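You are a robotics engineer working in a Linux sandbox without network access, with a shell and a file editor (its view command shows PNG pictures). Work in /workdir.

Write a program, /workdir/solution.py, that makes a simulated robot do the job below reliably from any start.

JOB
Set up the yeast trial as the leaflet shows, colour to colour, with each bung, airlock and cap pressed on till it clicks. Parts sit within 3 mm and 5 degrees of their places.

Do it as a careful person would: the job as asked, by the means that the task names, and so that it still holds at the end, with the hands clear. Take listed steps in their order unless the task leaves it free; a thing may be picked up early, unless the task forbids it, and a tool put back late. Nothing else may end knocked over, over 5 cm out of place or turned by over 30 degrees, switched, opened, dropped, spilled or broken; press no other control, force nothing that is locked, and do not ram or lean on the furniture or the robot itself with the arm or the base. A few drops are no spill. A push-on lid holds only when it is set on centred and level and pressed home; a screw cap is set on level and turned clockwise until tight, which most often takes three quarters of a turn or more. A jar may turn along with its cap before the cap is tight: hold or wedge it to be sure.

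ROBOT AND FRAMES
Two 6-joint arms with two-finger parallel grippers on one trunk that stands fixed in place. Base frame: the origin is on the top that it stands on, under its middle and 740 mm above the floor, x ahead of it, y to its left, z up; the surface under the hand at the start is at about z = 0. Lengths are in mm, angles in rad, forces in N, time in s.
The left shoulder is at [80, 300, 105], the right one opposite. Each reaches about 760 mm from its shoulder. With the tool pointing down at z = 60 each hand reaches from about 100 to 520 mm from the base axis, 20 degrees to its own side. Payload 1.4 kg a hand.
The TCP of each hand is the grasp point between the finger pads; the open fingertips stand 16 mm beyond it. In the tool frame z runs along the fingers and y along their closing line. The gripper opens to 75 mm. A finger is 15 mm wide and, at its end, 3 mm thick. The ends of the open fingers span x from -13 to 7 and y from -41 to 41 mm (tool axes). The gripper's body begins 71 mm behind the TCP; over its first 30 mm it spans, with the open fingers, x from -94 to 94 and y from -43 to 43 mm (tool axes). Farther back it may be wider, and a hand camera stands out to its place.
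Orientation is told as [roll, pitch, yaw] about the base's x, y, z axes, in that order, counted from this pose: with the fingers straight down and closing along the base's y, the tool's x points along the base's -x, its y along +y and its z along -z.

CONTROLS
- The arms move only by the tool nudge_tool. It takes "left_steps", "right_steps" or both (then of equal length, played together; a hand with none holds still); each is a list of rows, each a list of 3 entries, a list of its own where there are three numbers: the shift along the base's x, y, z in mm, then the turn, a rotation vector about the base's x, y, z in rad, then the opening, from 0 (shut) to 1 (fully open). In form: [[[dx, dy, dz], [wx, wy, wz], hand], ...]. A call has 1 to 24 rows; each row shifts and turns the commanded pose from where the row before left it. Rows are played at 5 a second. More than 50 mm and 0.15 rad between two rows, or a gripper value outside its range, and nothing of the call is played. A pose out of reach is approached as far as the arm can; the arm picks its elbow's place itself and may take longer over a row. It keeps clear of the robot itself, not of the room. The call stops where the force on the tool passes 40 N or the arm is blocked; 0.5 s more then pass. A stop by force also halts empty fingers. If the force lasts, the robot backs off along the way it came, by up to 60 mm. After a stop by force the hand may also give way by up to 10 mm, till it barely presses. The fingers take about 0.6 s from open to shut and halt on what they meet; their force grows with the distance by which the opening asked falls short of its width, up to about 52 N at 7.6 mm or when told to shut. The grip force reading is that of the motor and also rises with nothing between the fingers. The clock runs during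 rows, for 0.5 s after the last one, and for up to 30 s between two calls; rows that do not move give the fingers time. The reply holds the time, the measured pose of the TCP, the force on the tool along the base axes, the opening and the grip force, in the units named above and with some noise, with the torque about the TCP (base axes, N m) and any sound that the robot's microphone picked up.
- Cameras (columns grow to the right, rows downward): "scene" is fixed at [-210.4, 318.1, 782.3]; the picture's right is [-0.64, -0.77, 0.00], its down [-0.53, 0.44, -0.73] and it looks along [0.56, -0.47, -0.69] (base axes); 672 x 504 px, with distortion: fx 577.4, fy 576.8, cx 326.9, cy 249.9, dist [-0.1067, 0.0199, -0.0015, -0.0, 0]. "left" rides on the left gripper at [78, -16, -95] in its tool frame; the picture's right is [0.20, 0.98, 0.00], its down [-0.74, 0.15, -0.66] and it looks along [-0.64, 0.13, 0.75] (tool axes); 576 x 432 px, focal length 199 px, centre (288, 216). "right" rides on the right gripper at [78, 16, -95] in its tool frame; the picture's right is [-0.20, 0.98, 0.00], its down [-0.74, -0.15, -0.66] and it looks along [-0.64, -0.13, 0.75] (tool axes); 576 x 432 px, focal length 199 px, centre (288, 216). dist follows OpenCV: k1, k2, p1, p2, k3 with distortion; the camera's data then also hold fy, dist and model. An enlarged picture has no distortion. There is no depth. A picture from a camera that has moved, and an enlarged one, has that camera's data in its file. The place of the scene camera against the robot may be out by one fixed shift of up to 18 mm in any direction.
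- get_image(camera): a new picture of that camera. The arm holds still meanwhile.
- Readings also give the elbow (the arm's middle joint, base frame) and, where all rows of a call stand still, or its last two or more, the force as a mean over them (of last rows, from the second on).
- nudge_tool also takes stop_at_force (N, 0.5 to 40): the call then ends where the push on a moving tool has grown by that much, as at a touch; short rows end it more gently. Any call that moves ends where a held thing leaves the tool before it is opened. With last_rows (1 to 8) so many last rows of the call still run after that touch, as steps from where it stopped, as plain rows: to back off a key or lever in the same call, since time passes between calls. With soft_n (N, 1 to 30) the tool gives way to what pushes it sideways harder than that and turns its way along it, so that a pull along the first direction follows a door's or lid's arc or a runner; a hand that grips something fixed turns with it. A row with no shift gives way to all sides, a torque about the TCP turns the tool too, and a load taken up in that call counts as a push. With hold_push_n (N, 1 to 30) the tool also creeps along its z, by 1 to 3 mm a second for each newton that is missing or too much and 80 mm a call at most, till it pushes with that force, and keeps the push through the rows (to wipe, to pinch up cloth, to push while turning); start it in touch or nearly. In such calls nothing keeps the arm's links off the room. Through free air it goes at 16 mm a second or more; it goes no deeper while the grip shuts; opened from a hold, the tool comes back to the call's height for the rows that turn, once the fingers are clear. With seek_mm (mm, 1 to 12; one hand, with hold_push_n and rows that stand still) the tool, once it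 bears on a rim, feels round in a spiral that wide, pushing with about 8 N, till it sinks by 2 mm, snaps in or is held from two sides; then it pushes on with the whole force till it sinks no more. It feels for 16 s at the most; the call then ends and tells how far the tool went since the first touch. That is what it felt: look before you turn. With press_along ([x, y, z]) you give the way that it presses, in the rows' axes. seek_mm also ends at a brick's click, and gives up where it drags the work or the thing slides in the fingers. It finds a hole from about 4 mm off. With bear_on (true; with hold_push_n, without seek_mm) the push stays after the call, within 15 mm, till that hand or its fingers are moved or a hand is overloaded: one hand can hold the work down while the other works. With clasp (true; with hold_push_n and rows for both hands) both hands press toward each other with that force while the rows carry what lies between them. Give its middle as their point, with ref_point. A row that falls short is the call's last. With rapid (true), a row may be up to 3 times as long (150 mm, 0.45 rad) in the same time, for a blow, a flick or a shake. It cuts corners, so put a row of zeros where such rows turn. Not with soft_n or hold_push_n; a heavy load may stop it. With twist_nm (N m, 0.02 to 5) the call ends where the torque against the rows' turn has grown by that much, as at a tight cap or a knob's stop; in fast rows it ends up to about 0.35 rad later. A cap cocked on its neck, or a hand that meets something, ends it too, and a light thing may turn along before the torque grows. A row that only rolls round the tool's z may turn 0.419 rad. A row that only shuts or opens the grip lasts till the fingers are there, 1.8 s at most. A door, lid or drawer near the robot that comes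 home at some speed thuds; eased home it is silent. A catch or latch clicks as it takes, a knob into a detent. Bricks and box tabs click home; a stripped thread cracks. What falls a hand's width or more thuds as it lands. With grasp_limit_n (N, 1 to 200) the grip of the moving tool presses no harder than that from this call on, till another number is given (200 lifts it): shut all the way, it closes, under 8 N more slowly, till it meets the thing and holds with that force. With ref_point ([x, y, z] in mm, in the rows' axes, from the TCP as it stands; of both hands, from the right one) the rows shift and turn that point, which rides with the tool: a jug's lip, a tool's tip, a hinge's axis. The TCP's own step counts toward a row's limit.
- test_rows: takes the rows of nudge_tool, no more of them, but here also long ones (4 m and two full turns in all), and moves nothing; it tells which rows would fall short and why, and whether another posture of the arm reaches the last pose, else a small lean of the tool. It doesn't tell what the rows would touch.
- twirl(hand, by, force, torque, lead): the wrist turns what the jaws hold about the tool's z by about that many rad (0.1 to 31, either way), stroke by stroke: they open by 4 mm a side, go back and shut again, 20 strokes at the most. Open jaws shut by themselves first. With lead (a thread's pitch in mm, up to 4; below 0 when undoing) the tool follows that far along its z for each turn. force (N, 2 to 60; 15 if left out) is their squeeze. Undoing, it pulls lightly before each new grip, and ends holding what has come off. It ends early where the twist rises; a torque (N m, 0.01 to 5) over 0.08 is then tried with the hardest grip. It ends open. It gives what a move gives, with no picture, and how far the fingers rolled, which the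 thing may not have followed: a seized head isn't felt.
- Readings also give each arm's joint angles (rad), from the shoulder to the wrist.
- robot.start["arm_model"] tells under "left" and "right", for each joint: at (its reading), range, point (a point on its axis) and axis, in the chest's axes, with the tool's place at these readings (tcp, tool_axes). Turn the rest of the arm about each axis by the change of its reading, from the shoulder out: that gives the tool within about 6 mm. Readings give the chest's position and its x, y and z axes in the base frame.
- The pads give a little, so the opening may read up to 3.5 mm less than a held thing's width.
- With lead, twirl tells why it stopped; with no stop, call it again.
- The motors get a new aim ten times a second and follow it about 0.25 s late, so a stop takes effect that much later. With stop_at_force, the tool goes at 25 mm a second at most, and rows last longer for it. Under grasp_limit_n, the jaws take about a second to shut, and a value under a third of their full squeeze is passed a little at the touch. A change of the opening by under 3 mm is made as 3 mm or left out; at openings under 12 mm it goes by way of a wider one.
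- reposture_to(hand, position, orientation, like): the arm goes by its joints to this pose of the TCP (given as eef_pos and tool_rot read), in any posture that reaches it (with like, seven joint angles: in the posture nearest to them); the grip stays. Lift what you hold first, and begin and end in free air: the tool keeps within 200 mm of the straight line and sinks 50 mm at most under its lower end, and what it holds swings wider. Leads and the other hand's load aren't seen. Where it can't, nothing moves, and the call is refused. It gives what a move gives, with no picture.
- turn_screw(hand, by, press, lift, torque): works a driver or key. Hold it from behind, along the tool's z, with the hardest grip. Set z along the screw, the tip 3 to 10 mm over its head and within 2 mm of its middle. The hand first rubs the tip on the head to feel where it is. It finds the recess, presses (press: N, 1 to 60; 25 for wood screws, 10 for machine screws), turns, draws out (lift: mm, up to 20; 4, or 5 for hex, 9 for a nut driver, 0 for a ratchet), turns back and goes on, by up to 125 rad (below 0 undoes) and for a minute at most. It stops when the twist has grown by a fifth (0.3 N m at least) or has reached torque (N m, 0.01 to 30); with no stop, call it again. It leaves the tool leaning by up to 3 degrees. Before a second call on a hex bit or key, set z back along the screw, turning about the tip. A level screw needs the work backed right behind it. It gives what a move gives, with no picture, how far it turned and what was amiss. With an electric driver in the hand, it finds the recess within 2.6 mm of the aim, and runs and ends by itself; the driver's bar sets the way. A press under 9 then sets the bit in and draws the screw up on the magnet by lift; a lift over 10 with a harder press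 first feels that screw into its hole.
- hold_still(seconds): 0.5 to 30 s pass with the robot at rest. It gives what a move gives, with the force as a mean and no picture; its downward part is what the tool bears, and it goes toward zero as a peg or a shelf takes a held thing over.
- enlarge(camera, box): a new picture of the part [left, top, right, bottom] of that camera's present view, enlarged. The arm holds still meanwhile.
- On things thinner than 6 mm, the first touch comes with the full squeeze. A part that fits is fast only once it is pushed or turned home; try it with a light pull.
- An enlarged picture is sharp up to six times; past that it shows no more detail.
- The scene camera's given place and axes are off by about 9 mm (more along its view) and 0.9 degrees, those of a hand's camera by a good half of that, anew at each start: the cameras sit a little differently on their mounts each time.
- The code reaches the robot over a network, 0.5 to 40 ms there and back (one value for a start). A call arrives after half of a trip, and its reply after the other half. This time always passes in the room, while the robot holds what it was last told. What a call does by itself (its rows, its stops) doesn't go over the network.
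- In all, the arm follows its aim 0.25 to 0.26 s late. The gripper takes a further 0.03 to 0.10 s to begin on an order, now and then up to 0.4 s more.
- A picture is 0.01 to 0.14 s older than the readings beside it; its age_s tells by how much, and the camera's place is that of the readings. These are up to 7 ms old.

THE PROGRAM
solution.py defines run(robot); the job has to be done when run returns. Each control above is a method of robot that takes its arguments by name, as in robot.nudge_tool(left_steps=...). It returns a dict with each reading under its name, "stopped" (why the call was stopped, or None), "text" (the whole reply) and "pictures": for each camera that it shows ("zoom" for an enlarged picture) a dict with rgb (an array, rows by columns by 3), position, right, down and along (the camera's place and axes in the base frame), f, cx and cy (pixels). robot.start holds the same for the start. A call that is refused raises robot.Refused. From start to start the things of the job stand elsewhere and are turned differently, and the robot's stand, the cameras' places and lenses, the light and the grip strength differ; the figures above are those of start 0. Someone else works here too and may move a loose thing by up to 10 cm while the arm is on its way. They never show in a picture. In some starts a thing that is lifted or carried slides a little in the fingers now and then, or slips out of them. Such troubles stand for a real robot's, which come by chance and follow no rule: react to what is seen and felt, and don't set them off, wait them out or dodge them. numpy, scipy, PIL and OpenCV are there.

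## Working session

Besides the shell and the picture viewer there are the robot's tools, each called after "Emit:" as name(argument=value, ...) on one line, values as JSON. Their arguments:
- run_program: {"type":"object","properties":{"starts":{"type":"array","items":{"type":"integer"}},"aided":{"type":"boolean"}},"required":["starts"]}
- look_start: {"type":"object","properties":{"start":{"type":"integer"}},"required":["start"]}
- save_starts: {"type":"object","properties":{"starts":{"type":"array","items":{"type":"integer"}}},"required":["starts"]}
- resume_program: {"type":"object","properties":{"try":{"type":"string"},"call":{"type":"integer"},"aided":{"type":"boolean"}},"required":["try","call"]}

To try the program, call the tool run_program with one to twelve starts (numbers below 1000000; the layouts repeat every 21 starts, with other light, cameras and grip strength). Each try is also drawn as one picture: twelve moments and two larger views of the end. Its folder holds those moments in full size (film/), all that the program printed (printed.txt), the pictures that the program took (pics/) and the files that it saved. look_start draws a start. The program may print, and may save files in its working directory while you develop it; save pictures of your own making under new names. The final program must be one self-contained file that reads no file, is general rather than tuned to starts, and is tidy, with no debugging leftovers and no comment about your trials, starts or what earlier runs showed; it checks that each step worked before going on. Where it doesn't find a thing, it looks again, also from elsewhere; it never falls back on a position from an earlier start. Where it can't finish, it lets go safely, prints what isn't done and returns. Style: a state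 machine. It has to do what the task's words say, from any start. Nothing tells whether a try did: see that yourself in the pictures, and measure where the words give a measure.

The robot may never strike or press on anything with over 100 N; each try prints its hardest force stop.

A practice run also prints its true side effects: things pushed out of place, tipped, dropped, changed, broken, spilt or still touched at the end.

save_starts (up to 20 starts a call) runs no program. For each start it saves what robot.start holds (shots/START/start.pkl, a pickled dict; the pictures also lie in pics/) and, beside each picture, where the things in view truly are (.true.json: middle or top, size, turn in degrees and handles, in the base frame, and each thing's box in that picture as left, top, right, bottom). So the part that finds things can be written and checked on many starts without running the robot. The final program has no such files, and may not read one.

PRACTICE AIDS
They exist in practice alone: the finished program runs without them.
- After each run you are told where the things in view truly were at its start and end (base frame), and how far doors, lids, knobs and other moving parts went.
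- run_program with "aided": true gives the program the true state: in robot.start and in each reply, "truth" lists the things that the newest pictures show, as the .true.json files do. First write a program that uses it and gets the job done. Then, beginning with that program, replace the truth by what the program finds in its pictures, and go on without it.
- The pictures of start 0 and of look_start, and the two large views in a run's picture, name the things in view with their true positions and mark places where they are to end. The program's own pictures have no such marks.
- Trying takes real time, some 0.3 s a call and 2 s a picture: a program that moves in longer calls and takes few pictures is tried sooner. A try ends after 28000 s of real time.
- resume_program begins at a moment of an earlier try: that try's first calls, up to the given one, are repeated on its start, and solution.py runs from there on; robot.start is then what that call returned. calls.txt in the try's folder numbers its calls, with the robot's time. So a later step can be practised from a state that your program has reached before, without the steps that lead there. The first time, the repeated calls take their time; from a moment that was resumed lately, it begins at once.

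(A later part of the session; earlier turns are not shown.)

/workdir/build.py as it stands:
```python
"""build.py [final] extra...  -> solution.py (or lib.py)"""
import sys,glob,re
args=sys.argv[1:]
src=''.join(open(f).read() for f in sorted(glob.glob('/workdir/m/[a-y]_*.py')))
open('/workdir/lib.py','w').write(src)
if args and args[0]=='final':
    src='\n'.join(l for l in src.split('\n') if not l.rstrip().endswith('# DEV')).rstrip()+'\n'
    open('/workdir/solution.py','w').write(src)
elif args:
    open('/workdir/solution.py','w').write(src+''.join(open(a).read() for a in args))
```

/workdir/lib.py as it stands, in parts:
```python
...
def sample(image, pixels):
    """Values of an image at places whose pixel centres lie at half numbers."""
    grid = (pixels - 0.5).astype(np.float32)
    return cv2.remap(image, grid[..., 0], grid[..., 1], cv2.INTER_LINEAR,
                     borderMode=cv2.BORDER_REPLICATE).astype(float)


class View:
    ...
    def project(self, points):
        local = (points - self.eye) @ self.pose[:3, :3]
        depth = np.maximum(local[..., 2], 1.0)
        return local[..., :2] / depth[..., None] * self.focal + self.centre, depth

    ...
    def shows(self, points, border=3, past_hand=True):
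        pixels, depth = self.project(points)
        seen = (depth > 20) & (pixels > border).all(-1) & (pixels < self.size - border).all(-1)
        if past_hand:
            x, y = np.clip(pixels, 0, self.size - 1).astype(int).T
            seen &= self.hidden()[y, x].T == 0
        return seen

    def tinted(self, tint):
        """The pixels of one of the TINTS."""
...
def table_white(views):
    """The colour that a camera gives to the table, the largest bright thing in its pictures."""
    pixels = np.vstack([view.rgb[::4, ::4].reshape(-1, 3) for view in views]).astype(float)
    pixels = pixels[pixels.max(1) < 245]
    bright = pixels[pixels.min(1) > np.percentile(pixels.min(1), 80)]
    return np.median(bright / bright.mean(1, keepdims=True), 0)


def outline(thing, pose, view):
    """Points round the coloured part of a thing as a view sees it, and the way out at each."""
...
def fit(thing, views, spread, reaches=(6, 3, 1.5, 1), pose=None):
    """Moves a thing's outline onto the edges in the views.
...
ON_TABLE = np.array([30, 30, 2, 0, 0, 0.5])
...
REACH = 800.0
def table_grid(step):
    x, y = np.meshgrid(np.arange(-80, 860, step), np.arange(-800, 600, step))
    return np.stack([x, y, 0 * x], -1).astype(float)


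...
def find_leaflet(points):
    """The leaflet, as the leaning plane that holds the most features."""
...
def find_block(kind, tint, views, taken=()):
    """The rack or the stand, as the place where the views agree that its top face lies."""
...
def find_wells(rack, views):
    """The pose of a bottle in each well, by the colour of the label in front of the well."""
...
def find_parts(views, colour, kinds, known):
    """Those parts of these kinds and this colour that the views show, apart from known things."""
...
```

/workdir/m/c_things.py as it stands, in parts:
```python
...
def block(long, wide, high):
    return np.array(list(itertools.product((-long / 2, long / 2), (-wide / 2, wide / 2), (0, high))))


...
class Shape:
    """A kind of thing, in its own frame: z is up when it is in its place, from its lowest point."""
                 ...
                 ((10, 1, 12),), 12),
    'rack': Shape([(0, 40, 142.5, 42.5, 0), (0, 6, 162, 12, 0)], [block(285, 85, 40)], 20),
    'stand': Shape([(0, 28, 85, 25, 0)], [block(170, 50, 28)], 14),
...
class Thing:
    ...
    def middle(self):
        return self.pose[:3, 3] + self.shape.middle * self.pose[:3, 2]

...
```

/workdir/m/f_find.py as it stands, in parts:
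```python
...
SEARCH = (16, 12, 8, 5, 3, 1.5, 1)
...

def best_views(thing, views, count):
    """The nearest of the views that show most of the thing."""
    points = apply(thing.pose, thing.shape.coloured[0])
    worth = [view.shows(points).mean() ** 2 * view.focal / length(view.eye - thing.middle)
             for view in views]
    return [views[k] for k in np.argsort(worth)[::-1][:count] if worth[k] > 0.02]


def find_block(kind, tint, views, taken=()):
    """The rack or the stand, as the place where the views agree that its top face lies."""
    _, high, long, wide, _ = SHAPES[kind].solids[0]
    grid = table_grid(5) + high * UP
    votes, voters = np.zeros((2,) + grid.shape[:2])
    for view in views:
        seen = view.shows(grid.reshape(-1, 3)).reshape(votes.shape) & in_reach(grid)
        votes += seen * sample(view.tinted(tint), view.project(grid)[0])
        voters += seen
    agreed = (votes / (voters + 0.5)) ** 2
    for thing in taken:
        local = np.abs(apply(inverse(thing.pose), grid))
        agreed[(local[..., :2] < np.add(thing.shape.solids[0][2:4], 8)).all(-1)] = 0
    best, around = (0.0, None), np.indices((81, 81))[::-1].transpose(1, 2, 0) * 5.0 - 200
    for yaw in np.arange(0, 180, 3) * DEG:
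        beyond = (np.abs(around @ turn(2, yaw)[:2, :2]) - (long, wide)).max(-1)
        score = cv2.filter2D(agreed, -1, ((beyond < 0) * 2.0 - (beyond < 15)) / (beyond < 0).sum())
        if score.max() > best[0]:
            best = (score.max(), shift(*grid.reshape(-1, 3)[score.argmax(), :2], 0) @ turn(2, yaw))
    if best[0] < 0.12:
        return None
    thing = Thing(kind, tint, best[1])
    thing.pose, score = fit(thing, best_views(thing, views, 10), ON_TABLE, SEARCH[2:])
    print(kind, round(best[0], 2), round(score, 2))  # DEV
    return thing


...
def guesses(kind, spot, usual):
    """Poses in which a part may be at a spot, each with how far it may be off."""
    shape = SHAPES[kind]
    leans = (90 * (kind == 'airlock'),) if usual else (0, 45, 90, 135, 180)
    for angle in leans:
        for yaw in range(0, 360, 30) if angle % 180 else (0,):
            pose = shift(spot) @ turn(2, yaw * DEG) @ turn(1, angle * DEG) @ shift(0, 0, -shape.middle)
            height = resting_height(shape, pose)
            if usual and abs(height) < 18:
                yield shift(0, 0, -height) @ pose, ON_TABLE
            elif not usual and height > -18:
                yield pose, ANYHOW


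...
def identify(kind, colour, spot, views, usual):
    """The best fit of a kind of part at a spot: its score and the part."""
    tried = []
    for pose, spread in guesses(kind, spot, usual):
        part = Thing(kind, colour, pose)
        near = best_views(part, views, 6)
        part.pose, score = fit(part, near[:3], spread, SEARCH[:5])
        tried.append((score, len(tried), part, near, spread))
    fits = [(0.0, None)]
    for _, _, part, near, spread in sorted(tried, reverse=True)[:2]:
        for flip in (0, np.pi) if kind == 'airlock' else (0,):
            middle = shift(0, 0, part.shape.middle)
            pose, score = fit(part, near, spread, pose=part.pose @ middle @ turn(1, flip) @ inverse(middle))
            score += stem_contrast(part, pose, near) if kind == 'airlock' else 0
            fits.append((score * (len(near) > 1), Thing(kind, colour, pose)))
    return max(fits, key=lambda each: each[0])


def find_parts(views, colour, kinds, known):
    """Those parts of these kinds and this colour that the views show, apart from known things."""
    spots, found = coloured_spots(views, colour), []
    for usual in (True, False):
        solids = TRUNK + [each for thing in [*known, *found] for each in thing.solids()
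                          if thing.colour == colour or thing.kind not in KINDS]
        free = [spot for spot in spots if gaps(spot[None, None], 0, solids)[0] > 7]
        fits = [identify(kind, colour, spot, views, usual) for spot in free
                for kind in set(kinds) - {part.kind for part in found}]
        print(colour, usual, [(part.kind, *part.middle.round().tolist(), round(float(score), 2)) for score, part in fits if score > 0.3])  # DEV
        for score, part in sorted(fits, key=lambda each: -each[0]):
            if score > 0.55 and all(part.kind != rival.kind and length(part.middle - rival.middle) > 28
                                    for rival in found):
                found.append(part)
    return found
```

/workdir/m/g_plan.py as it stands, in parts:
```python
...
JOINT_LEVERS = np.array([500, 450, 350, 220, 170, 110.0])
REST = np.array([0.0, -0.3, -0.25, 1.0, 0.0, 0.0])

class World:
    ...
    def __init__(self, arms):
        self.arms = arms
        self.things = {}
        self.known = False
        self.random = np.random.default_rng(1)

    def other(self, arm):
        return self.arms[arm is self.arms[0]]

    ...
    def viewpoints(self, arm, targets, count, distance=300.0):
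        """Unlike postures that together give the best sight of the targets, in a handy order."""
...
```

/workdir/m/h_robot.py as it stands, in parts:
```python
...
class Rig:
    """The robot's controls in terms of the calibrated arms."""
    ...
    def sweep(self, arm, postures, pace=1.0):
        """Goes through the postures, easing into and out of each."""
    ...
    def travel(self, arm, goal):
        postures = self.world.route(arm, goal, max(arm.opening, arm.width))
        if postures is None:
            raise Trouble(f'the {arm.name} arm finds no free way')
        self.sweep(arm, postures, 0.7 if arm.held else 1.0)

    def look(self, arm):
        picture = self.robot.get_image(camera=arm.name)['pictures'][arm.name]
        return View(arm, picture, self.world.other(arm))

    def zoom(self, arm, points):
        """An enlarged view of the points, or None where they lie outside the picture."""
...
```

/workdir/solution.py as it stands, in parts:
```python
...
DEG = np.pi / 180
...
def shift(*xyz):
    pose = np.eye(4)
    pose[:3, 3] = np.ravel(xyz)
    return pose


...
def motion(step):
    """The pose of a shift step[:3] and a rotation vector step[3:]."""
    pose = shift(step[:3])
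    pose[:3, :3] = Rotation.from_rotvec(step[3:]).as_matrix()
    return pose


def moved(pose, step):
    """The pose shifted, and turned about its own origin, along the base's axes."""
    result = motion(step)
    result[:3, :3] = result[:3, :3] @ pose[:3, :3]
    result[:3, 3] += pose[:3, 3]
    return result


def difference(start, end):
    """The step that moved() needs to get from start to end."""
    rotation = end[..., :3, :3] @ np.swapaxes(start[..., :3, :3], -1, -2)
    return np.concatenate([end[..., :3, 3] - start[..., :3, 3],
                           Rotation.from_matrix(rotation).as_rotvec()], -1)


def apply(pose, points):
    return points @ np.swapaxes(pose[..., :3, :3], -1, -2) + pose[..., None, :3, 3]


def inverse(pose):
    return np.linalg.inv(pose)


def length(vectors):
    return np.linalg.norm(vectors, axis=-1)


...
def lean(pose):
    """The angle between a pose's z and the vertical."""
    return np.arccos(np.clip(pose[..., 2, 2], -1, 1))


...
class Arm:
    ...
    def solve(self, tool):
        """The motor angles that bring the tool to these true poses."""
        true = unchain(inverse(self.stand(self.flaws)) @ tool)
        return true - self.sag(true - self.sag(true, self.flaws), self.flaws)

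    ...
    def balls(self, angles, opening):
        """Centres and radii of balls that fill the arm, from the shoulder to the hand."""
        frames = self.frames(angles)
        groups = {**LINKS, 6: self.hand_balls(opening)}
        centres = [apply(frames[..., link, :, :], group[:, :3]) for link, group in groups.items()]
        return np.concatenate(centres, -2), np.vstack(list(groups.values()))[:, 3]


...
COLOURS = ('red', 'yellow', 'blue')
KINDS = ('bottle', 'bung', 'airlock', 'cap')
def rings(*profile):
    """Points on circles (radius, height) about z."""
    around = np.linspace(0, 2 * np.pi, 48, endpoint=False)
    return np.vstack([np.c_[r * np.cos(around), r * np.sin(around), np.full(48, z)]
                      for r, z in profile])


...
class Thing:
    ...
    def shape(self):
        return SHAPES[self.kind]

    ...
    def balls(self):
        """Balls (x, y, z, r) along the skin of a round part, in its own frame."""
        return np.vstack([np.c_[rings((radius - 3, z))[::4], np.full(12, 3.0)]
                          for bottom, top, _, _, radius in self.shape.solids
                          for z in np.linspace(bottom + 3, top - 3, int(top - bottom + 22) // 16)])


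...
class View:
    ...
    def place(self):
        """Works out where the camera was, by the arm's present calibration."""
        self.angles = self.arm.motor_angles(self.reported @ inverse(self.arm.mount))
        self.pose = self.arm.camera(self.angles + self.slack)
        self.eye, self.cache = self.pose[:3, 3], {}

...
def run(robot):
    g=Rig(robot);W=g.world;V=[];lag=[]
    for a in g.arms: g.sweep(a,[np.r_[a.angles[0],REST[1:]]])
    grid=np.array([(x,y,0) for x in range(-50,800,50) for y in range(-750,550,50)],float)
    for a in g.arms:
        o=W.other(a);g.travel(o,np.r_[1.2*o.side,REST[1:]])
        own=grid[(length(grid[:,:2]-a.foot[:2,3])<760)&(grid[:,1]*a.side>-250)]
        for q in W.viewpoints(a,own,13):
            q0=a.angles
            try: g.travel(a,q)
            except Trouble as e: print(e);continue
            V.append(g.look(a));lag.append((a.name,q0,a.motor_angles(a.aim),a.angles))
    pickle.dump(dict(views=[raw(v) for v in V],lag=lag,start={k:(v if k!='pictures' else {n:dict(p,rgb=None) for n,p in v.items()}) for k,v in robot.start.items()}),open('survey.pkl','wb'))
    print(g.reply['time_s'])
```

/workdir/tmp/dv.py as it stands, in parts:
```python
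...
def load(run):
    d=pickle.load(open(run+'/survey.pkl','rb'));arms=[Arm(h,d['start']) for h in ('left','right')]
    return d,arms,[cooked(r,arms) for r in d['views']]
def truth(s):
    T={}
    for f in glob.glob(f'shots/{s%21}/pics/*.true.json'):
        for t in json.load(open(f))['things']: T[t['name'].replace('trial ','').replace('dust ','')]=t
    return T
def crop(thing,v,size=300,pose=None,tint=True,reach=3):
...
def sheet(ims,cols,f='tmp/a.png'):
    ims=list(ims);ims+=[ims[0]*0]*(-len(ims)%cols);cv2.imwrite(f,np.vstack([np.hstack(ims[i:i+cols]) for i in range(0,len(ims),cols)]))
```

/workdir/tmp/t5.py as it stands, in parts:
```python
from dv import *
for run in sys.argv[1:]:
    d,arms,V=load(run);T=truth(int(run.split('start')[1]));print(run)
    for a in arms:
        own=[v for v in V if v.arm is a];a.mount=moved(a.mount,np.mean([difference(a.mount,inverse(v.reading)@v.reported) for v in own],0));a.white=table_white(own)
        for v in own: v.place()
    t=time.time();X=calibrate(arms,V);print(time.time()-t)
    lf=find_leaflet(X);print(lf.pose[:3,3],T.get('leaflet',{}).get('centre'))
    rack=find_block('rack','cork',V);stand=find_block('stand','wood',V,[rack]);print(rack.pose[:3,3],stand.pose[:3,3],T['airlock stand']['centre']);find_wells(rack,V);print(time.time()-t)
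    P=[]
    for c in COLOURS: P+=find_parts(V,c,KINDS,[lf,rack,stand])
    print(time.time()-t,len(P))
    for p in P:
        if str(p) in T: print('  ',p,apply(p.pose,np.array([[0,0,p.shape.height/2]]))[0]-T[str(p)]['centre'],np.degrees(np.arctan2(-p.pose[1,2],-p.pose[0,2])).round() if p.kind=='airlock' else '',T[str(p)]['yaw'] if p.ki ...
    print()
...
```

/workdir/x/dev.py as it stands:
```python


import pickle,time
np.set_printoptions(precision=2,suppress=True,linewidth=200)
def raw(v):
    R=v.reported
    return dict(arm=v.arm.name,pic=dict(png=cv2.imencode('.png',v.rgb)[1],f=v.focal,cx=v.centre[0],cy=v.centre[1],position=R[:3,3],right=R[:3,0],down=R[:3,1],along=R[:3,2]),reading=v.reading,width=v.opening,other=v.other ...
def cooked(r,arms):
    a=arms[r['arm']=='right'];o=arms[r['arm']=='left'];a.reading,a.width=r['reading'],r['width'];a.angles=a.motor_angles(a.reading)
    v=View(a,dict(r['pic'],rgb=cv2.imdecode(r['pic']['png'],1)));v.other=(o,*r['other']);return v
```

View /workdir/tmp/a.png

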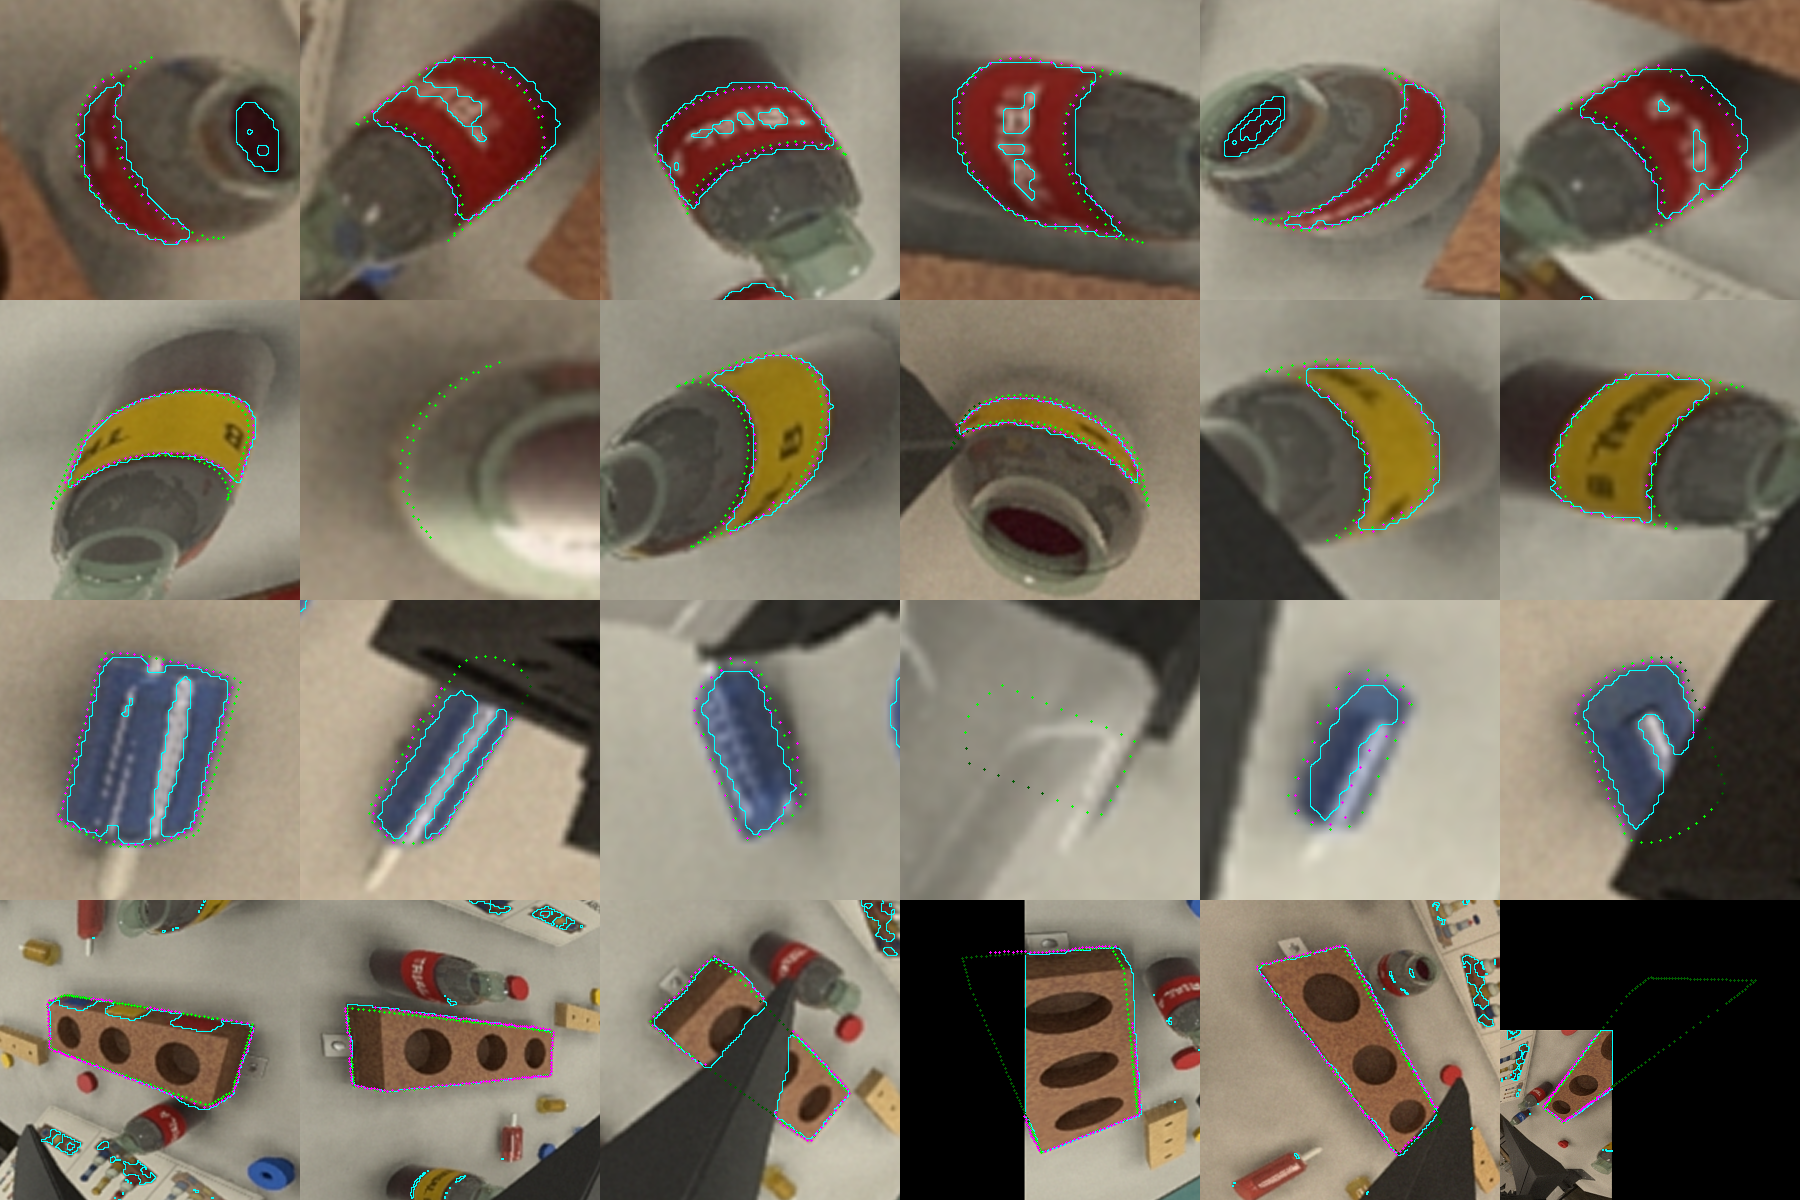

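View /workdir/tmp/b.png

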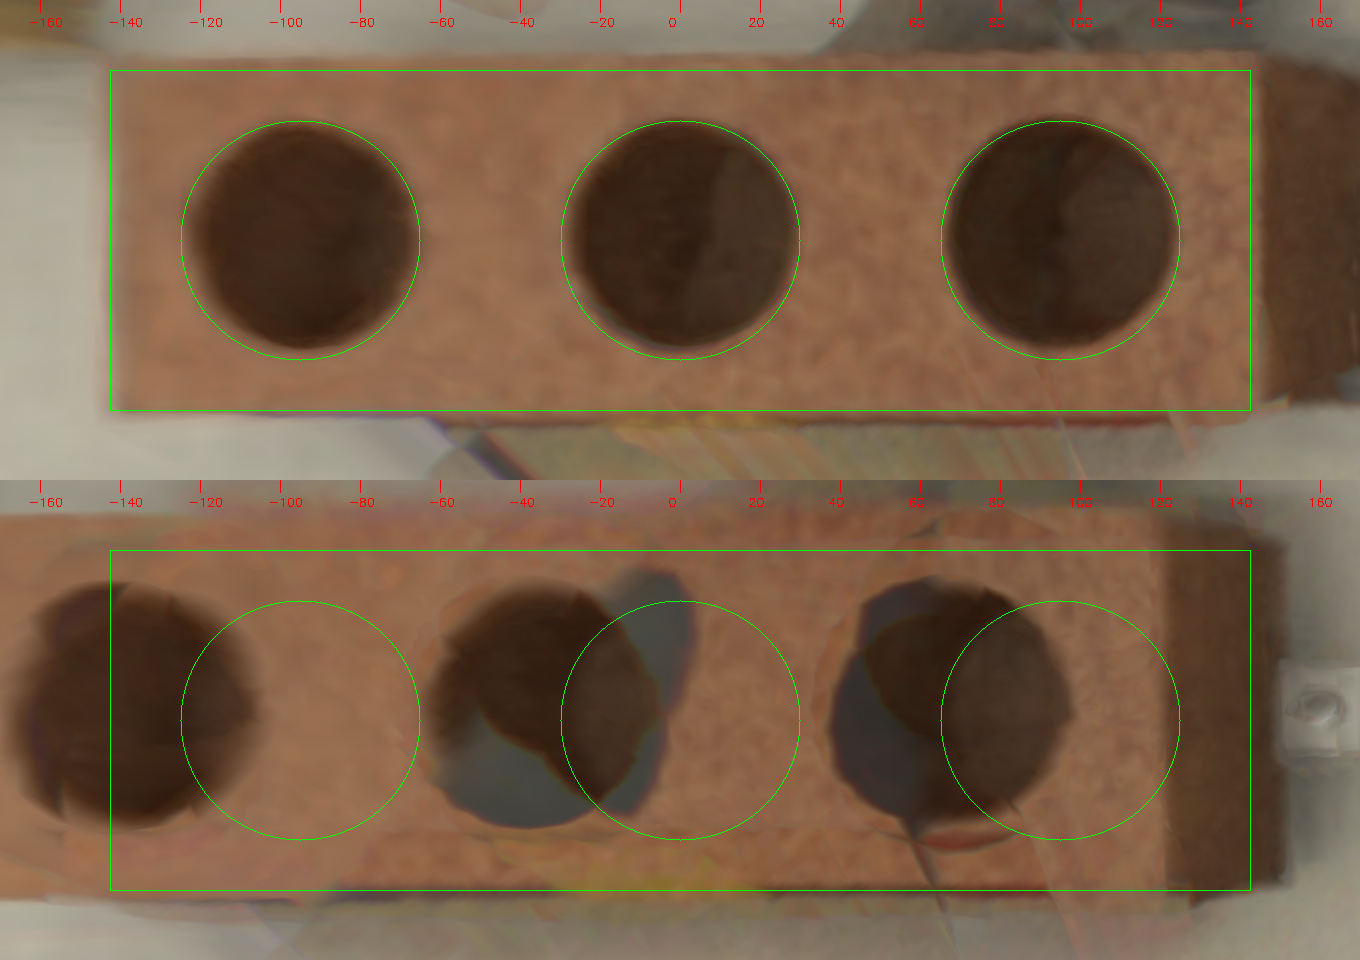

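```bash
cd /workdir && python3 - <<'E'
s=open('m/f_find.py').read()
a=s.index('def best_views');b=s.index('def find_block')
s=s[:a]+'''def best_views(thing, views, count):
    """The views in which most of a thing's colour shows where the thing is thought to be."""
    worth = np.zeros(len(views))
    for k, view in enumerate(views):
        if view.shows(thing.middle[None], past_hand=False)[0]:
            points, normals = outline(thing, thing.pose, view)
            pixels, depth = view.project(points)
            if len(points):
                inside = pixels - normals * 5 * view.focal / depth.mean()
                coloured = view.shows(points) * sample(view.tinted(thing.colour), inside[None])[0]
                worth[k] = coloured.mean() ** 2 * cv2.contourArea(pixels.astype(np.float32)) ** 0.4
    return [views[k] for k in np.argsort(-worth)[:count] if worth[k] > 0.08 * worth.max()]


'''+s[b:]
s=s.replace('''    tried = []
    for pose, spread in guesses(kind, spot, usual):
        part = Thing(kind, colour, pose)
        near = best_views(part, views, 6)
        part.pose, score = fit(part, near[:3], spread, SEARCH[:5])
        tried.append((score, len(tried), part, near, spread))
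    fits = [(0.0, None)]
    for _, _, part, near, spread in sorted(tried, reverse=True)[:2]:
''','''    tried, near = [], None
    for pose, spread in guesses(kind, spot, usual):
        part = Thing(kind, colour, pose)
        near = best_views(part, views, 4) if near is None else near
        part.pose, score = fit(part, near, spread, SEARCH[:5])
        tried.append((score, len(tried), part, spread))
    fits = [(0.0, None)]
    for _, _, part, spread in sorted(tried, reverse=True)[:2]:
        near = best_views(part, views, 5)
''')
s=s.replace("        fits = [identify(","        if usual: print('spots', np.round(spots).tolist())  # DEV\n        fits = [identify(")
open('m/f_find.py','w').write(s)
s=open('m/c_things.py').read()
s=s.replace("Shape([(0, 40, 142.5, 42.5, 0), (0, 6, 162, 12, 0)], [block(285, 85, 40)], 20)","Shape([(0, 40, 145, 45, 0), (0, 6, 170, 14, 0)], [block(290, 90, 40)], 20)")
open('m/c_things.py','w').write(s)
E
./py tmp/t5.py runs/008_start0 runs/008_start18 | cut -c1-600
```

```text
runs/008_start0
BA 26 984 0.18 0.93 [120, 210, 159, 229, 311, 113, 129, 124, 5, 52, 164, 167, 145, 73, 197, 160, 304, 59, 83, 284, 74, 56, 207, 8, 138, 208]
7.001943588256836
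leaflet 391 378
[ 635.47 -174.86  132.  ] [657.0, -184.0, 133.0]
rack 0.81 0.85
stand 0.73 0.89
[ 371.77 -199.81   -1.43] [ 450.24 -490.29   -0.94] [450.0, -490.0, 14.0]
labels [[0.0, 0.0, 2.0], [0.0, 2.0, 0.0], [3.0, 0.0, 0.0]]
8.153667211532593
spots [[481.0, -287.0, 7.0], [460.0, -107.0, 26.0], [251.0, 101.0, 18.0], [196.0, -271.0, 13.0], [330.0, -110.0, 8.0], [637.0, -96.0, 33.0]]
red True [('bung', 480.0, -286.0, 5.0, 0.74), ('cap', 481.0, -287.0, 6.0, 1.0), ('airlock', 257.0, 116.0, 19.0, 0.34), ('bung', 251.0, 101.0, 16.0, 0.98), ('cap', 252.0, 100.0, 16.0, 0.41), ('airlock', 201.0, -272.0, 16.0, 0.83)]
red False []
spots [[514.0, -563.0, 8.0], [658.0, 113.0, 20.0], [254.0, -381.0, 15.0], [186.0, -101.0, 35.0], [325.0, -196.0, 22.0], [651.0, -172.0, 39.0]]
yellow True [('airlock', 520.0, -578.0, 13.0, 0.4), ('bung', 515.0, -564.0, 5.0, 0.86), ('cap', 515.0, -565.0, 6.0, 0.93), ('airlock', 640.0, 110.0, 18.0, 0.33), ('bung', 661.0, 112.0, 16.0, 0.95), ('cap', 663.0, 112.0, 15.0, 0.57), ('airlock', 254.0, -385.0, 14.0, 0.71)]
yellow False []
spots [[488.0, 14.0, 20.0], [489.0, 106.0, 32.0], [145.0, -383.0, 10.0], [139.0, -519.0, 10.0], [326.0, -296.0, 18.0], [485.0, 88.0, 54.0]]
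blue True [('airlock', 504.0, 15.0, 19.0, 0.31), ('bung', 488.0, 14.0, 17.0, 1.0), ('cap', 488.0, 14.0, 16.0, 0.39), ('airlock', 127.0, -388.0, 5.0, 0.36), ('bung', 142.0, -386.0, 5.0, 0.67), ('cap', 142.0, -387.0, 6.0, 0.83), ('airlock', 137.0, -521.0, 13.0, 0.7), ('bung', 138.0, -523.0, 11.0, 0.32), ('bottle', 492.0, 103.0, 58.0, 0.78)]
blue False []
12.49573040008545 10
   red cap [ 0.72 -0.46 -2.19]  ;   red bung [ 4.33  0.86 -2.17]  ;   red airlock [ 0.99 -0.21 -1.16] -3.0 -2.0;   yellow bung [ 5.12 -0.79 -1.83]  ;   yellow cap [-0.55 -1.01 -2.15]  ;   yellow airlock [ 0.81  1.36 -3.05] -99.0 -98.0;   blue bung [ 2.74 -0.63 -1.33]  ;   blue bottle [ 3.77 -0.17 -1.55]  ;   blue airlock [ 0.7   0.72 -3.79] -154.0 -154.0;
runs/008_start18
BA 26 760 0.18 0.93 [66, 123, 66, 102, 147, 91, 78, 83, 39, 76, 106, 121, 111, 56, 176, 90, 260, 85, 94, 257, 61, 40, 141, 4, 182, 147]
6.669078588485718
leaflet 286 385
[ 605.86 -264.1   132.  ] [623.0, -280.0, 133.0]
rack 0.69 0.77
stand 0.75 0.88
[ 376.29 -196.87   -0.7 ] [ 457.38 -486.87   -0.93] [450.0, -490.0, 14.0]
labels [[0.0, 0.0, 3.0], [0.0, 2.0, 0.0], [4.0, 0.0, 0.0]]
8.057493925094604
spots [[360.0, -404.0, 17.0], [219.0, 77.0, 18.0], [164.0, -594.0, 7.0], [332.0, -103.0, 19.0], [125.0, -10.0, 25.0], [560.0, -211.0, 49.0], [630.0, -243.0, 14.0], [354.0, -430.0, -11.0]]
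red True [('airlock', 359.0, -406.0, 13.0, 0.82), ('bung', 219.0, 76.0, 17.0, 0.97), ('cap', 220.0, 75.0, 18.0, 0.43), ('airlock', 148.0, -595.0, 9.0, 0.31), ('bung', 163.0, -595.0, 5.0, 0.63), ('cap', 163.0, -595.0, 7.0, 0.9)]
red False []
spots [[245.0, -596.0, 8.0], [391.0, -278.0, 55.0], [480.0, -144.0, 42.0], [232.0, -188.0, 19.0], [329.0, -193.0, 23.0], [602.0, -258.0, 83.0]]
yellow True [('bung', 244.0, -597.0, 5.0, 0.76), ('cap', 245.0, -597.0, 7.0, 0.96), ('bottle', 482.0, -148.0, 59.0, 0.84), ('airlock', 217.0, -197.0, 20.0, 0.33), ('bung', 232.0, -189.0, 17.0, 0.89), ('cap', 233.0, -190.0, 17.0, 0.51)]
yellow False [('airlock', 390.0, -279.0, 47.0, 0.42)]
spots [[599.0, 1.0, 20.0], [396.0, -630.0, 18.0], [266.0, -344.0, 3.0], [152.0, -203.0, 28.0], [331.0, -291.0, 21.0]]
blue True [('bung', 600.0, 0.0, 18.0, 1.0), ('cap', 602.0, -1.0, 17.0, 0.55), ('airlock', 397.0, -632.0, 16.0, 1.03), ('bung', 396.0, -631.0, 19.0, 0.34), ('cap', 390.0, -627.0, 17.0, 0.33), ('airlock', 269.0, -355.0, 11.0, 0.39), ('bung', 266.0, -340.0, 4.0, 0.78), ('cap', 265.0, -339.0, 8.0, 0.97)]
blue False []
12.472522020339966 9
   red bung [ 5.78  2.49 -1.27]  ;   red cap [ 6.91  1.85 -0.94]  ;   red airlock [ 6.91  1.67 -3.77] -127.0 -128.0;   yellow cap [ 6.6   2.96 -1.17]  ;   yellow bung [ 6.01  3.02 -0.74]  ;   yellow bottle [ 6.31  4.12 -0.92]  ;   blue airlock [ 7.2   1.18 -0.76] -16.0 -16.0;   blue bung [ 6.28  4.1  -0.47]  ;
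```

```bash
cd /workdir && sed -i 's/if usual and abs(height) < 18:/if usual and abs(height) < 12 + 0.3 * shape.height:/' m/f_find.py && sed -i "/print('spots'/d" m/f_find.py && sed -i 's/for score, part in fits if score > 0.3/for score, part in fits if score > 0.4/' m/f_find.py && ./py tmp/t5.py runs/008_start{8,11,14,19,18} | cut -c1-520
cat > tmp/t6.py <<'E'
from dv import *
arms,V,P=pickle.load(open('runs/008_start18/found.pkl','rb'));T=truth(18);D={str(p):p for p in P};ims=[]
sc,t=identify('airlock','yellow',np.array([391,-278,55.]),V,False);print(sc,t.pose)
ims+=[crop(t,v) for v in best_views(t,V,6)]
sheet(ims,6)
E
./py tmp/t6.py
```

```text
runs/008_start8
BA 26 1100 0.18 0.93 [124, 139, 137, 154, 210, 164, 184, 76, 155, 211, 91, 34, 21, 123, 246, 110, 228, 274, 95, 173, 199, 314, 232, 260, 93, 106]
8.432573556900024
leaflet 208 386
[411.15 353.46 132.  ] [403.0, 374.0, 133.0]
rack 0.83 0.85
stand 0.65 0.89
[409.49  69.71  -4.39] [699.46 150.33  -4.52] [690.0, 150.0, 14.0]
labels [[3.2, 0.0, 0.0], [0.0, 3.0, 0.0], [0.0, 0.0, 4.0]]
9.683348655700684
red True [('cap', 766.0, 244.0, 2.0, 1.0), ('airlock', 761.0, 229.0, 13.0, 0.43), ('bung', 765.0, 244.0, 1.0, 0.88), ('airlock', 517.0, 192.0, 10.0, 0.92), ('cap', 88.0, -77.0, 15.0, 0.43), ('bung', 89.0, -76.0, 14.0, 0.92), ('bottle', 173.0, 26.0, 56.0, 0.81)]
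red False []
yellow True [('airlock', 733.0, -68.0, 12.0, 0.85), ('cap', 482.0, -41.0, 3.0, 0.97), ('bung', 483.0, -41.0, 2.0, 0.8), ('cap', 259.0, -142.0, 14.0, 0.51), ('bung', 260.0, -140.0, 14.0, 0.94), ('bottle', 6.0, 165.0, 56.0, 0.8)]
yellow False []
blue True [('cap', 583.0, -35.0, 4.0, 0.99), ('bung', 582.0, -35.0, 1.0, 0.81), ('cap', 342.0, 225.0, 8.0, 0.41), ('bung', 342.0, 226.0, 13.0, 0.99), ('airlock', 414.0, -127.0, 12.0, 0.98), ('bottle', 367.0, -39.0, 56.0, 0.72), ('airlock', 434.0, -136.0, 12.0, 0.5)]
blue False []
14.994890213012695 12
   red cap [11.44  1.3  -6.17]  ;   red airlock [10.24 -0.07 -6.64] 139.0 139.0;   red bottle [ 8.64 -0.31 -3.66]  ;   yellow cap [ 9.49 -0.14 -4.52]  ;   yellow airlock [10.32 -0.66 -5.37] 126.0 124.0;   yellow bottle [ 9.36 -0.44 -4.37]  ;   blue cap [10.61 -0.57 -4.46]  ;   blue bung [ 8.83 -0.15 -4.57]  ;   blue airlock [10.24 -0.6  -5.15] -22.0 -22.0;   blue bottle [10.17 -0.18 -4.18]  ;
runs/008_start11
BA 26 1286 0.16 0.96 [60, 175, 341, 476, 449, 158, 179, 278, 29, 25, 444, 199, 178, 111, 109, 292, 50, 82, 149, 71, 225, 51, 387, 308, 63, 349]
7.1022539138793945
leaflet 466 408
[602.33 114.42 132.  ] [618.0, 123.0, 133.0]
rack 0.82 0.88
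stand 0.74 0.85
[405.66 -86.91  -0.65] [ 668.69 -232.28    0.78] [665.0, -240.0, 14.0]
labels [[0.0, 0.0, 1.0], [0.0, 1.0, 0.0], [2.0, 0.0, 0.0]]
8.701762914657593
red True [('airlock', 505.0, -26.0, 16.0, 0.93), ('bottle', 412.0, 109.0, 58.0, 0.81), ('cap', 289.0, -195.0, 8.0, 1.0), ('bung', 288.0, -194.0, 6.0, 0.74), ('cap', 136.0, 8.0, 17.0, 0.54), ('bung', 137.0, 8.0, 16.0, 1.0)]
red False []
yellow True [('cap', 610.0, -60.0, 7.0, 0.97), ('bung', 609.0, -60.0, 6.0, 0.91), ('airlock', 571.0, -140.0, 15.0, 0.84), ('cap', 395.0, -289.0, 16.0, 0.68), ('airlock', 406.0, -304.0, 17.0, 0.46), ('bung', 393.0, -286.0, 17.0, 0.99), ('bottle', 218.0, -250.0, 58.0, 0.8)]
yellow False []
blue True [('cap', 610.0, -303.0, 9.0, 1.0), ('bung', 609.0, -304.0, 7.0, 0.73), ('airlock', 773.0, -328.0, 18.0, 0.9), ('cap', 193.0, 141.0, 17.0, 0.41), ('bung', 193.0, 141.0, 16.0, 1.0), ('bottle', 275.0, 208.0, 58.0, 0.73), ('bottle', 275.0, 208.0, 58.0, 0.75)]
blue False []
13.179900646209717 12
   red cap [ 3.7   3.44 -0.43]  ;   red bung [ 1.18  1.95 -1.79]  ;   red airlock [ 2.    4.86 -1.38] 168.0 167.0;   red bottle [ 0.53  6.22 -1.76]  ;   yellow bung [ 5.05  3.87 -0.58]  ;   yellow cap [ 3.06  7.34 -1.  ]  ;   yellow airlock [ 3.82  5.98 -1.82] 111.0 111.0;   yellow bottle [ 4.21  2.94 -1.65]  ;   blue cap [5.12 7.84 0.82]  ;   blue bung [-0.64  2.82 -2.21]  ;   blue airlock [5.1  9.45 0.78] -155.0 -155.0;   blue bottle [-0.89  4.14 -1.97]  ;
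runs/008_start14
BA 26 1042 0.18 0.93 [91, 156, 117, 222, 111, 198, 222, 105, 174, 145, 217, 166, 101, 178, 8, 169, 251, 141, 124, 47, 183, 222, 134, 205, 138, 147]
7.896489143371582
leaflet 340 397
[ 632.57 -205.19  132.  ] [657.0, -204.0, 133.0]
rack 0.71 0.77
stand 0.72 0.94
[ 368.78 -198.81   -1.01] [ 449.41 -488.31   -0.15] [450.0, -490.0, 14.0]
labels [[0.0, 0.0, 4.0], [1.0, 0.0, 0.0], [3.0, 0.0, 0.0]]
9.010844230651855
red True [('airlock', 517.0, -507.0, 15.0, 0.99), ('cap', 383.0, -690.0, 8.0, 0.98), ('bung', 383.0, -689.0, 6.0, 0.78), ('cap', 246.0, 89.0, 17.0, 0.42), ('bung', 247.0, 89.0, 16.0, 0.92), ('bottle', 295.0, -159.0, 60.0, 0.67)]
red False []
yellow True [('bottle', 654.0, 79.0, 59.0, 0.82), ('cap', 367.0, 52.0, 16.0, 0.42), ('bung', 367.0, 53.0, 17.0, 0.95), ('airlock', 212.0, -579.0, 14.0, 0.7), ('cap', 110.0, -433.0, 6.0, 0.73), ('airlock', 111.0, -446.0, 15.0, 0.47), ('bung', 110.0, -432.0, 5.0, 0.69)]
yellow False []
blue True [('cap', 491.0, -246.0, 7.0, 1.0), ('bung', 491.0, -246.0, 5.0, 0.78), ('bottle', 533.0, 66.0, 59.0, 0.77), ('bung', 390.0, 173.0, 17.0, 1.0), ('airlock', 236.0, -300.0, 11.0, 0.71)]
blue False []
12.957811832427979 12
   red airlock [ 0.2   0.62 -1.95] 91.0 91.0;   red cap [ 0.42  0.98 -0.36]  ;   red bung [-1.65  1.99 -1.93]  ;   red bottle [-0.69  2.03  0.16]  ;   yellow bung [-1.46  1.62 -0.97]  ;   yellow bottle [-1.12  2.18 -0.82]  ;   yellow cap [-1.25  1.   -1.72]  ;   yellow airlock [-0.54 -1.06 -2.97] 146.0 147.0;   blue cap [-0.52  2.29 -0.52]  ;   blue bung [-1.28  1.12 -1.25]  ;   blue bottle [-1.44  1.8  -0.52]  ;   blue airlock [ 2.55 -3.37 -5.9 ] 118.0 118.0;
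runs/008_start19
BA 26 1135 0.17 0.94 [272, 107, 80, 115, 107, 197, 226, 305, 138, 177, 50, 9, 36, 58, 322, 140, 188, 478, 64, 100, 132, 366, 303, 337, 102, 42]
5.600891828536987
leaflet 476 403
[506.81 108.98 132.  ] [509.0, 120.0, 133.0]
rack 0.81 0.85
stand 0.71 0.86
[418.51 -89.97  -2.33] [ 681.27 -236.89   -0.78] [665.0, -240.0, 14.0]
labels [[0.0, 0.0, 1.0], [0.0, 0.2, 0.0], [2.0, 0.0, 0.0]]
7.487523555755615
red True [('cap', 724.0, -168.0, 4.0, 0.97), ('airlock', 721.0, -152.0, 7.0, 0.47), ('bung', 718.0, -166.0, 6.0, 0.78), ('airlock', 583.0, -295.0, 15.0, 0.7), ('cap', 254.0, 334.0, 11.0, 0.53), ('bung', 252.0, 332.0, 11.0, 0.91), ('bottle', 189.0, -88.0, 57.0, 0.71), ('airlock', 597.0, -312.0, 17.0, 0.48)]
red False []
yellow True [('cap', 474.0, -402.0, 8.0, 0.91), ('airlock', 482.0, -416.0, 10.0, 0.41), ('bung', 474.0, -401.0, 6.0, 0.8), ('airlock', 785.0, -326.0, 17.0, 0.7), ('bottle', 261.0, 103.0, 56.0, 0.76), ('cap', 62.0, 87.0, 12.0, 0.53), ('airlock', 75.0, 83.0, 11.0, 0.5), ('bung', 63.0, 87.0, 13.0, 0.93)]
yellow False []
blue True [('cap', 358.0, 75.0, 15.0, 0.46), ('bung', 358.0, 76.0, 15.0, 0.94), ('cap', 373.0, -372.0, 7.0, 0.91), ('bung', 371.0, -368.0, 13.0, 0.52), ('airlock', 399.0, -249.0, 13.0, 0.91), ('bottle', 347.0, -144.0, 57.0, 0.68)]
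blue False []
12.912373542785645 12
   red cap [19.86  3.43 -4.11]  ;   red bung [12.14  2.05 -6.52]  ;   red bottle [14.66  1.2  -3.12]  ;   red airlock [18.24  2.42 -1.87] 137.0 136.0;   yellow bung [14.7  -0.3  -4.93]  ;   yellow cap [17.1  1.8 -0.4]  ;   yellow bottle [13.47  1.63 -3.55]  ;   yellow airlock [15.56  2.67  0.2 ] 2.0 6.0;   blue bung [13.77  1.53 -3.08]  ;   blue airlock [17.18  0.81 -4.31] 38.0 37.0;   blue cap [16.58  2.69 -1.4 ]  ;   blue bottle [15.76  1.86 -2.85]  ;
runs/008_start18
BA 26 760 0.18 0.93 [66, 123, 66, 102, 147, 91, 78, 83, 39, 76, 106, 121, 111, 56, 176, 90, 260, 85, 94, 257, 61, 40, 141, 4, 182, 147]
6.793038368225098
leaflet 286 385
[ 605.86 -264.1   132.  ] [623.0, -280.0, 133.0]
rack 0.69 0.77
stand 0.75 0.88
[ 376.29 -196.87   -0.7 ] [ 457.38 -486.87   -0.93] [450.0, -490.0, 14.0]
labels [[0.0, 0.0, 3.0], [0.0, 2.0, 0.0], [4.0, 0.0, 0.0]]
7.863672256469727
red True [('airlock', 359.0, -406.0, 13.0, 0.82), ('cap', 220.0, 75.0, 18.0, 0.43), ('bung', 219.0, 76.0, 17.0, 0.97), ('cap', 163.0, -595.0, 7.0, 0.9), ('bung', 163.0, -595.0, 5.0, 0.63), ('bottle', 133.0, -11.0, 60.0, 0.68)]
red False []
yellow True [('cap', 245.0, -597.0, 7.0, 0.96), ('bung', 244.0, -597.0, 5.0, 0.76), ('bottle', 482.0, -148.0, 59.0, 0.84), ('cap', 233.0, -190.0, 17.0, 0.51), ('bung', 232.0, -189.0, 17.0, 0.89)]
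yellow False [('airlock', 390.0, -279.0, 47.0, 0.42)]
blue True [('cap', 602.0, -1.0, 17.0, 0.55), ('bung', 600.0, 0.0, 18.0, 1.0), ('airlock', 397.0, -632.0, 16.0, 1.03), ('cap', 265.0, -339.0, 8.0, 0.97), ('bung', 266.0, -340.0, 4.0, 0.78), ('bottle', 149.0, -199.0, 59.0, 0.76)]
blue False []
13.270357847213745 11
   red bung [ 5.78  2.49 -1.27]  ;   red cap [ 6.91  1.85 -0.94]  ;   red airlock [ 6.91  1.67 -3.77] -127.0 -128.0;   red bottle [5.96 2.55 0.23]  ;   yellow cap [ 6.6   2.96 -1.17]  ;   yellow bung [ 6.01  3.02 -0.74]  ;   yellow bottle [ 6.31  4.12 -0.92]  ;   blue airlock [ 7.2   1.18 -0.76] -16.0 -16.0;   blue bung [ 6.28  4.1  -0.47]  ;   blue bottle [ 6.29  3.54 -0.6 ]  ;
0.4168164792539752 [[   0.6    -0.42    0.68  352.2 ]
 [   0.55    0.84    0.04 -281.  ]
 [  -0.59    0.35    0.73    6.64]
 [   0.      0.      0.      1.  ]]
```

View /workdir/tmp/a.png

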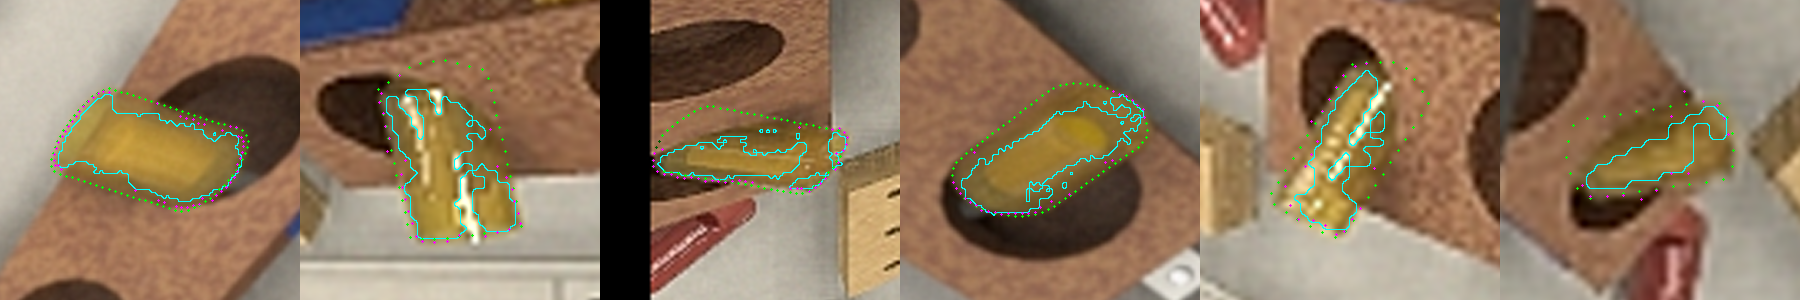

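```bash
cd /workdir && cat > m/i_survey.py <<'E'

# ---------------------------------------------------------------- the survey

class Survey:
    """Calibrates the arms and fills the world with what stands on the table."""

    def __init__(self, rig):
        self.rig, self.arms, self.world = rig, rig.arms, rig.world
        self.views = []

    def tour(self, targets, count, distance):
        """Each arm looks at the targets on its side from several postures."""
        for arm in sorted(self.arms, key=lambda arm: self.rig.parked(arm)):
            own = targets[(length(targets - arm.foot[:3, 3]) < REACH)
                          & (targets[:, 1] * arm.side > -260)]
            self.rig.park(self.world.other(arm))
            for posture in self.world.viewpoints(arm, own, count, distance):
                try:
                    self.rig.travel(arm, posture)
                except Trouble:
                    continue
                self.views.append(self.rig.look(arm))
                self.extra(arm)  # DEV

    def calibrate(self):
        for arm in self.arms:
            own = [view for view in self.views if view.arm is arm]
            arm.white = table_white(own)
            arm.mount = moved(arm.mount, np.median(
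                [difference(arm.mount, inverse(view.reading) @ view.reported) for view in own], 0))
        for view in self.views:
            view.place()
        return calibrate(self.arms, self.views)

    def find(self, points):
        """Finds the things anew, after a calibration."""
        leaflet, rack = find_leaflet(points), find_block('rack', 'cork', self.views)
        stand = rack and find_block('stand', 'wood', self.views, [rack])
        found = [thing for thing in (leaflet, rack, stand) if thing]
        for colour in COLOURS:
            found += find_parts(self.views, colour, KINDS, found)
        self.world.things = {str(thing): thing for thing in found}
        self.level(found)
        self.world.wells = rack and find_wells(rack, self.views)
        self.world.known = bool(leaflet and rack)

    def level(self, things):
        """Makes the plane that the things stand on z = 0."""
        standing = [thing for thing in things if thing.kind not in ('leaflet', 'airlock')
                    and lean(thing.pose) < 2 * DEG]
        feet = np.array([fit(thing, best_views(thing, self.views, 8), ON_TABLE * (1, 1, 5, 1, 1, 1))
                         [0][:3, 3] for thing in standing]).reshape(-1, 3)
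        terms, weights = np.c_[feet[:, 1], -feet[:, 0], np.ones(len(feet))], np.ones(len(feet))
        for _ in range(10):
            plane = np.linalg.solve(terms.T * weights @ terms + np.diag([1e4, 1e4, 0.01]),
                                    terms.T * weights @ -feet[:, 2])
            weights = 1 / (1 + (terms @ plane + feet[:, 2]) ** 2)
        print('level', plane * [57, 57, 1], (terms @ plane + feet[:, 2]).round(1))  # DEV
        correction = motion([0, 0, plane[2], plane[0], plane[1], 0])
        for arm in self.arms:
            arm.level = correction @ arm.level
        for view in self.views:
            view.place()
        for thing in things:
            thing.pose = shift(apply(correction, thing.pose[:3, 3])[0] - thing.pose[:3, 3]) @ thing.pose

E
python3 - <<'E'
s=open('m/h_robot.py').read()
s=s.replace('''    def look(self, arm):''','''    def parked(self, arm):
        return np.abs(arm.angles - REST * (arm.side, 1, 1, 1, 1, 1)).max() < 0.1

    def park(self, arm):
        if not self.parked(arm):
            self.travel(arm, REST * (arm.side, 1, 1, 1, 1, 1))

    def look(self, arm):''')
open('m/h_robot.py','w').write(s)
s=open('m/g_plan.py').read()
s=s.replace("REST = np.array([0.0, -0.3,","REST = np.array([1.1, -0.3,").replace("        self.things = {}\n","        self.things, self.wells = {}, None\n")
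open('m/g_plan.py','w').write(s)
E
cat > x/s2.py <<'E'
def run(robot):
    g=Rig(robot);W=g.world;S=Survey(g);Z=[]
    def extra(a):
        if not W.known: return
        v=S.views[-1]
        for t in W.things.values():
            if t.kind in KINDS and length(v.eye-t.middle)<330 and v.shows(apply(t.pose,t.shape.coloured[0])).mean()>.9:
                z=g.zoom(a,apply(t.pose,t.balls()[:,:3]))
                if z: Z.append((len(S.views)-1,str(t),raw(z)))
        r=W.things['cork rack']
        for c,w in W.wells.items():
            P=apply(w,rings((36,30)))
            if length(v.eye-w[:3,3])<330 and v.shows(P).all(): Z.append((len(S.views)-1,c+' well',raw(g.zoom(a,P))))
    S.extra=extra
    for a in g.arms: g.sweep(a,[np.r_[a.angles[0],REST[1:]]])
    grid=table_grid(50).reshape(-1,3);S.tour(grid[(grid[:,1]<500)],12,300);S.find(S.calibrate())
    tg=np.array([t.middle for t in W.things.values() if t.kind in KINDS]+[w[:3,3] for w in W.wells.values()])
    S.tour(tg,12,200)
    pickle.dump(dict(views=[raw(v) for v in S.views],zooms=Z,start={k:(v if k!='pictures' else {n:dict(p,rgb=None) for n,p in v.items()}) for k,v in robot.start.items()}),open('survey.pkl','wb'))
    print('\n'*1400,len(W.things),len(Z),g.reply['time_s'])
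E
sed -i "s/print('\\\\n'\*1400,/print(' '*1500,/" x/s2.py; python3 build.py x/dev.py x/s2.py; tail -3 solution.py | cut -c1-100
```

```text
    S.tour(tg,12,200)
    pickle.dump(dict(views=[raw(v) for v in S.views],zooms=Z,start={k:(v if k!='pictures' else {n:di
    print(' '*1500,len(W.things),len(Z),g.reply['time_s'])
```

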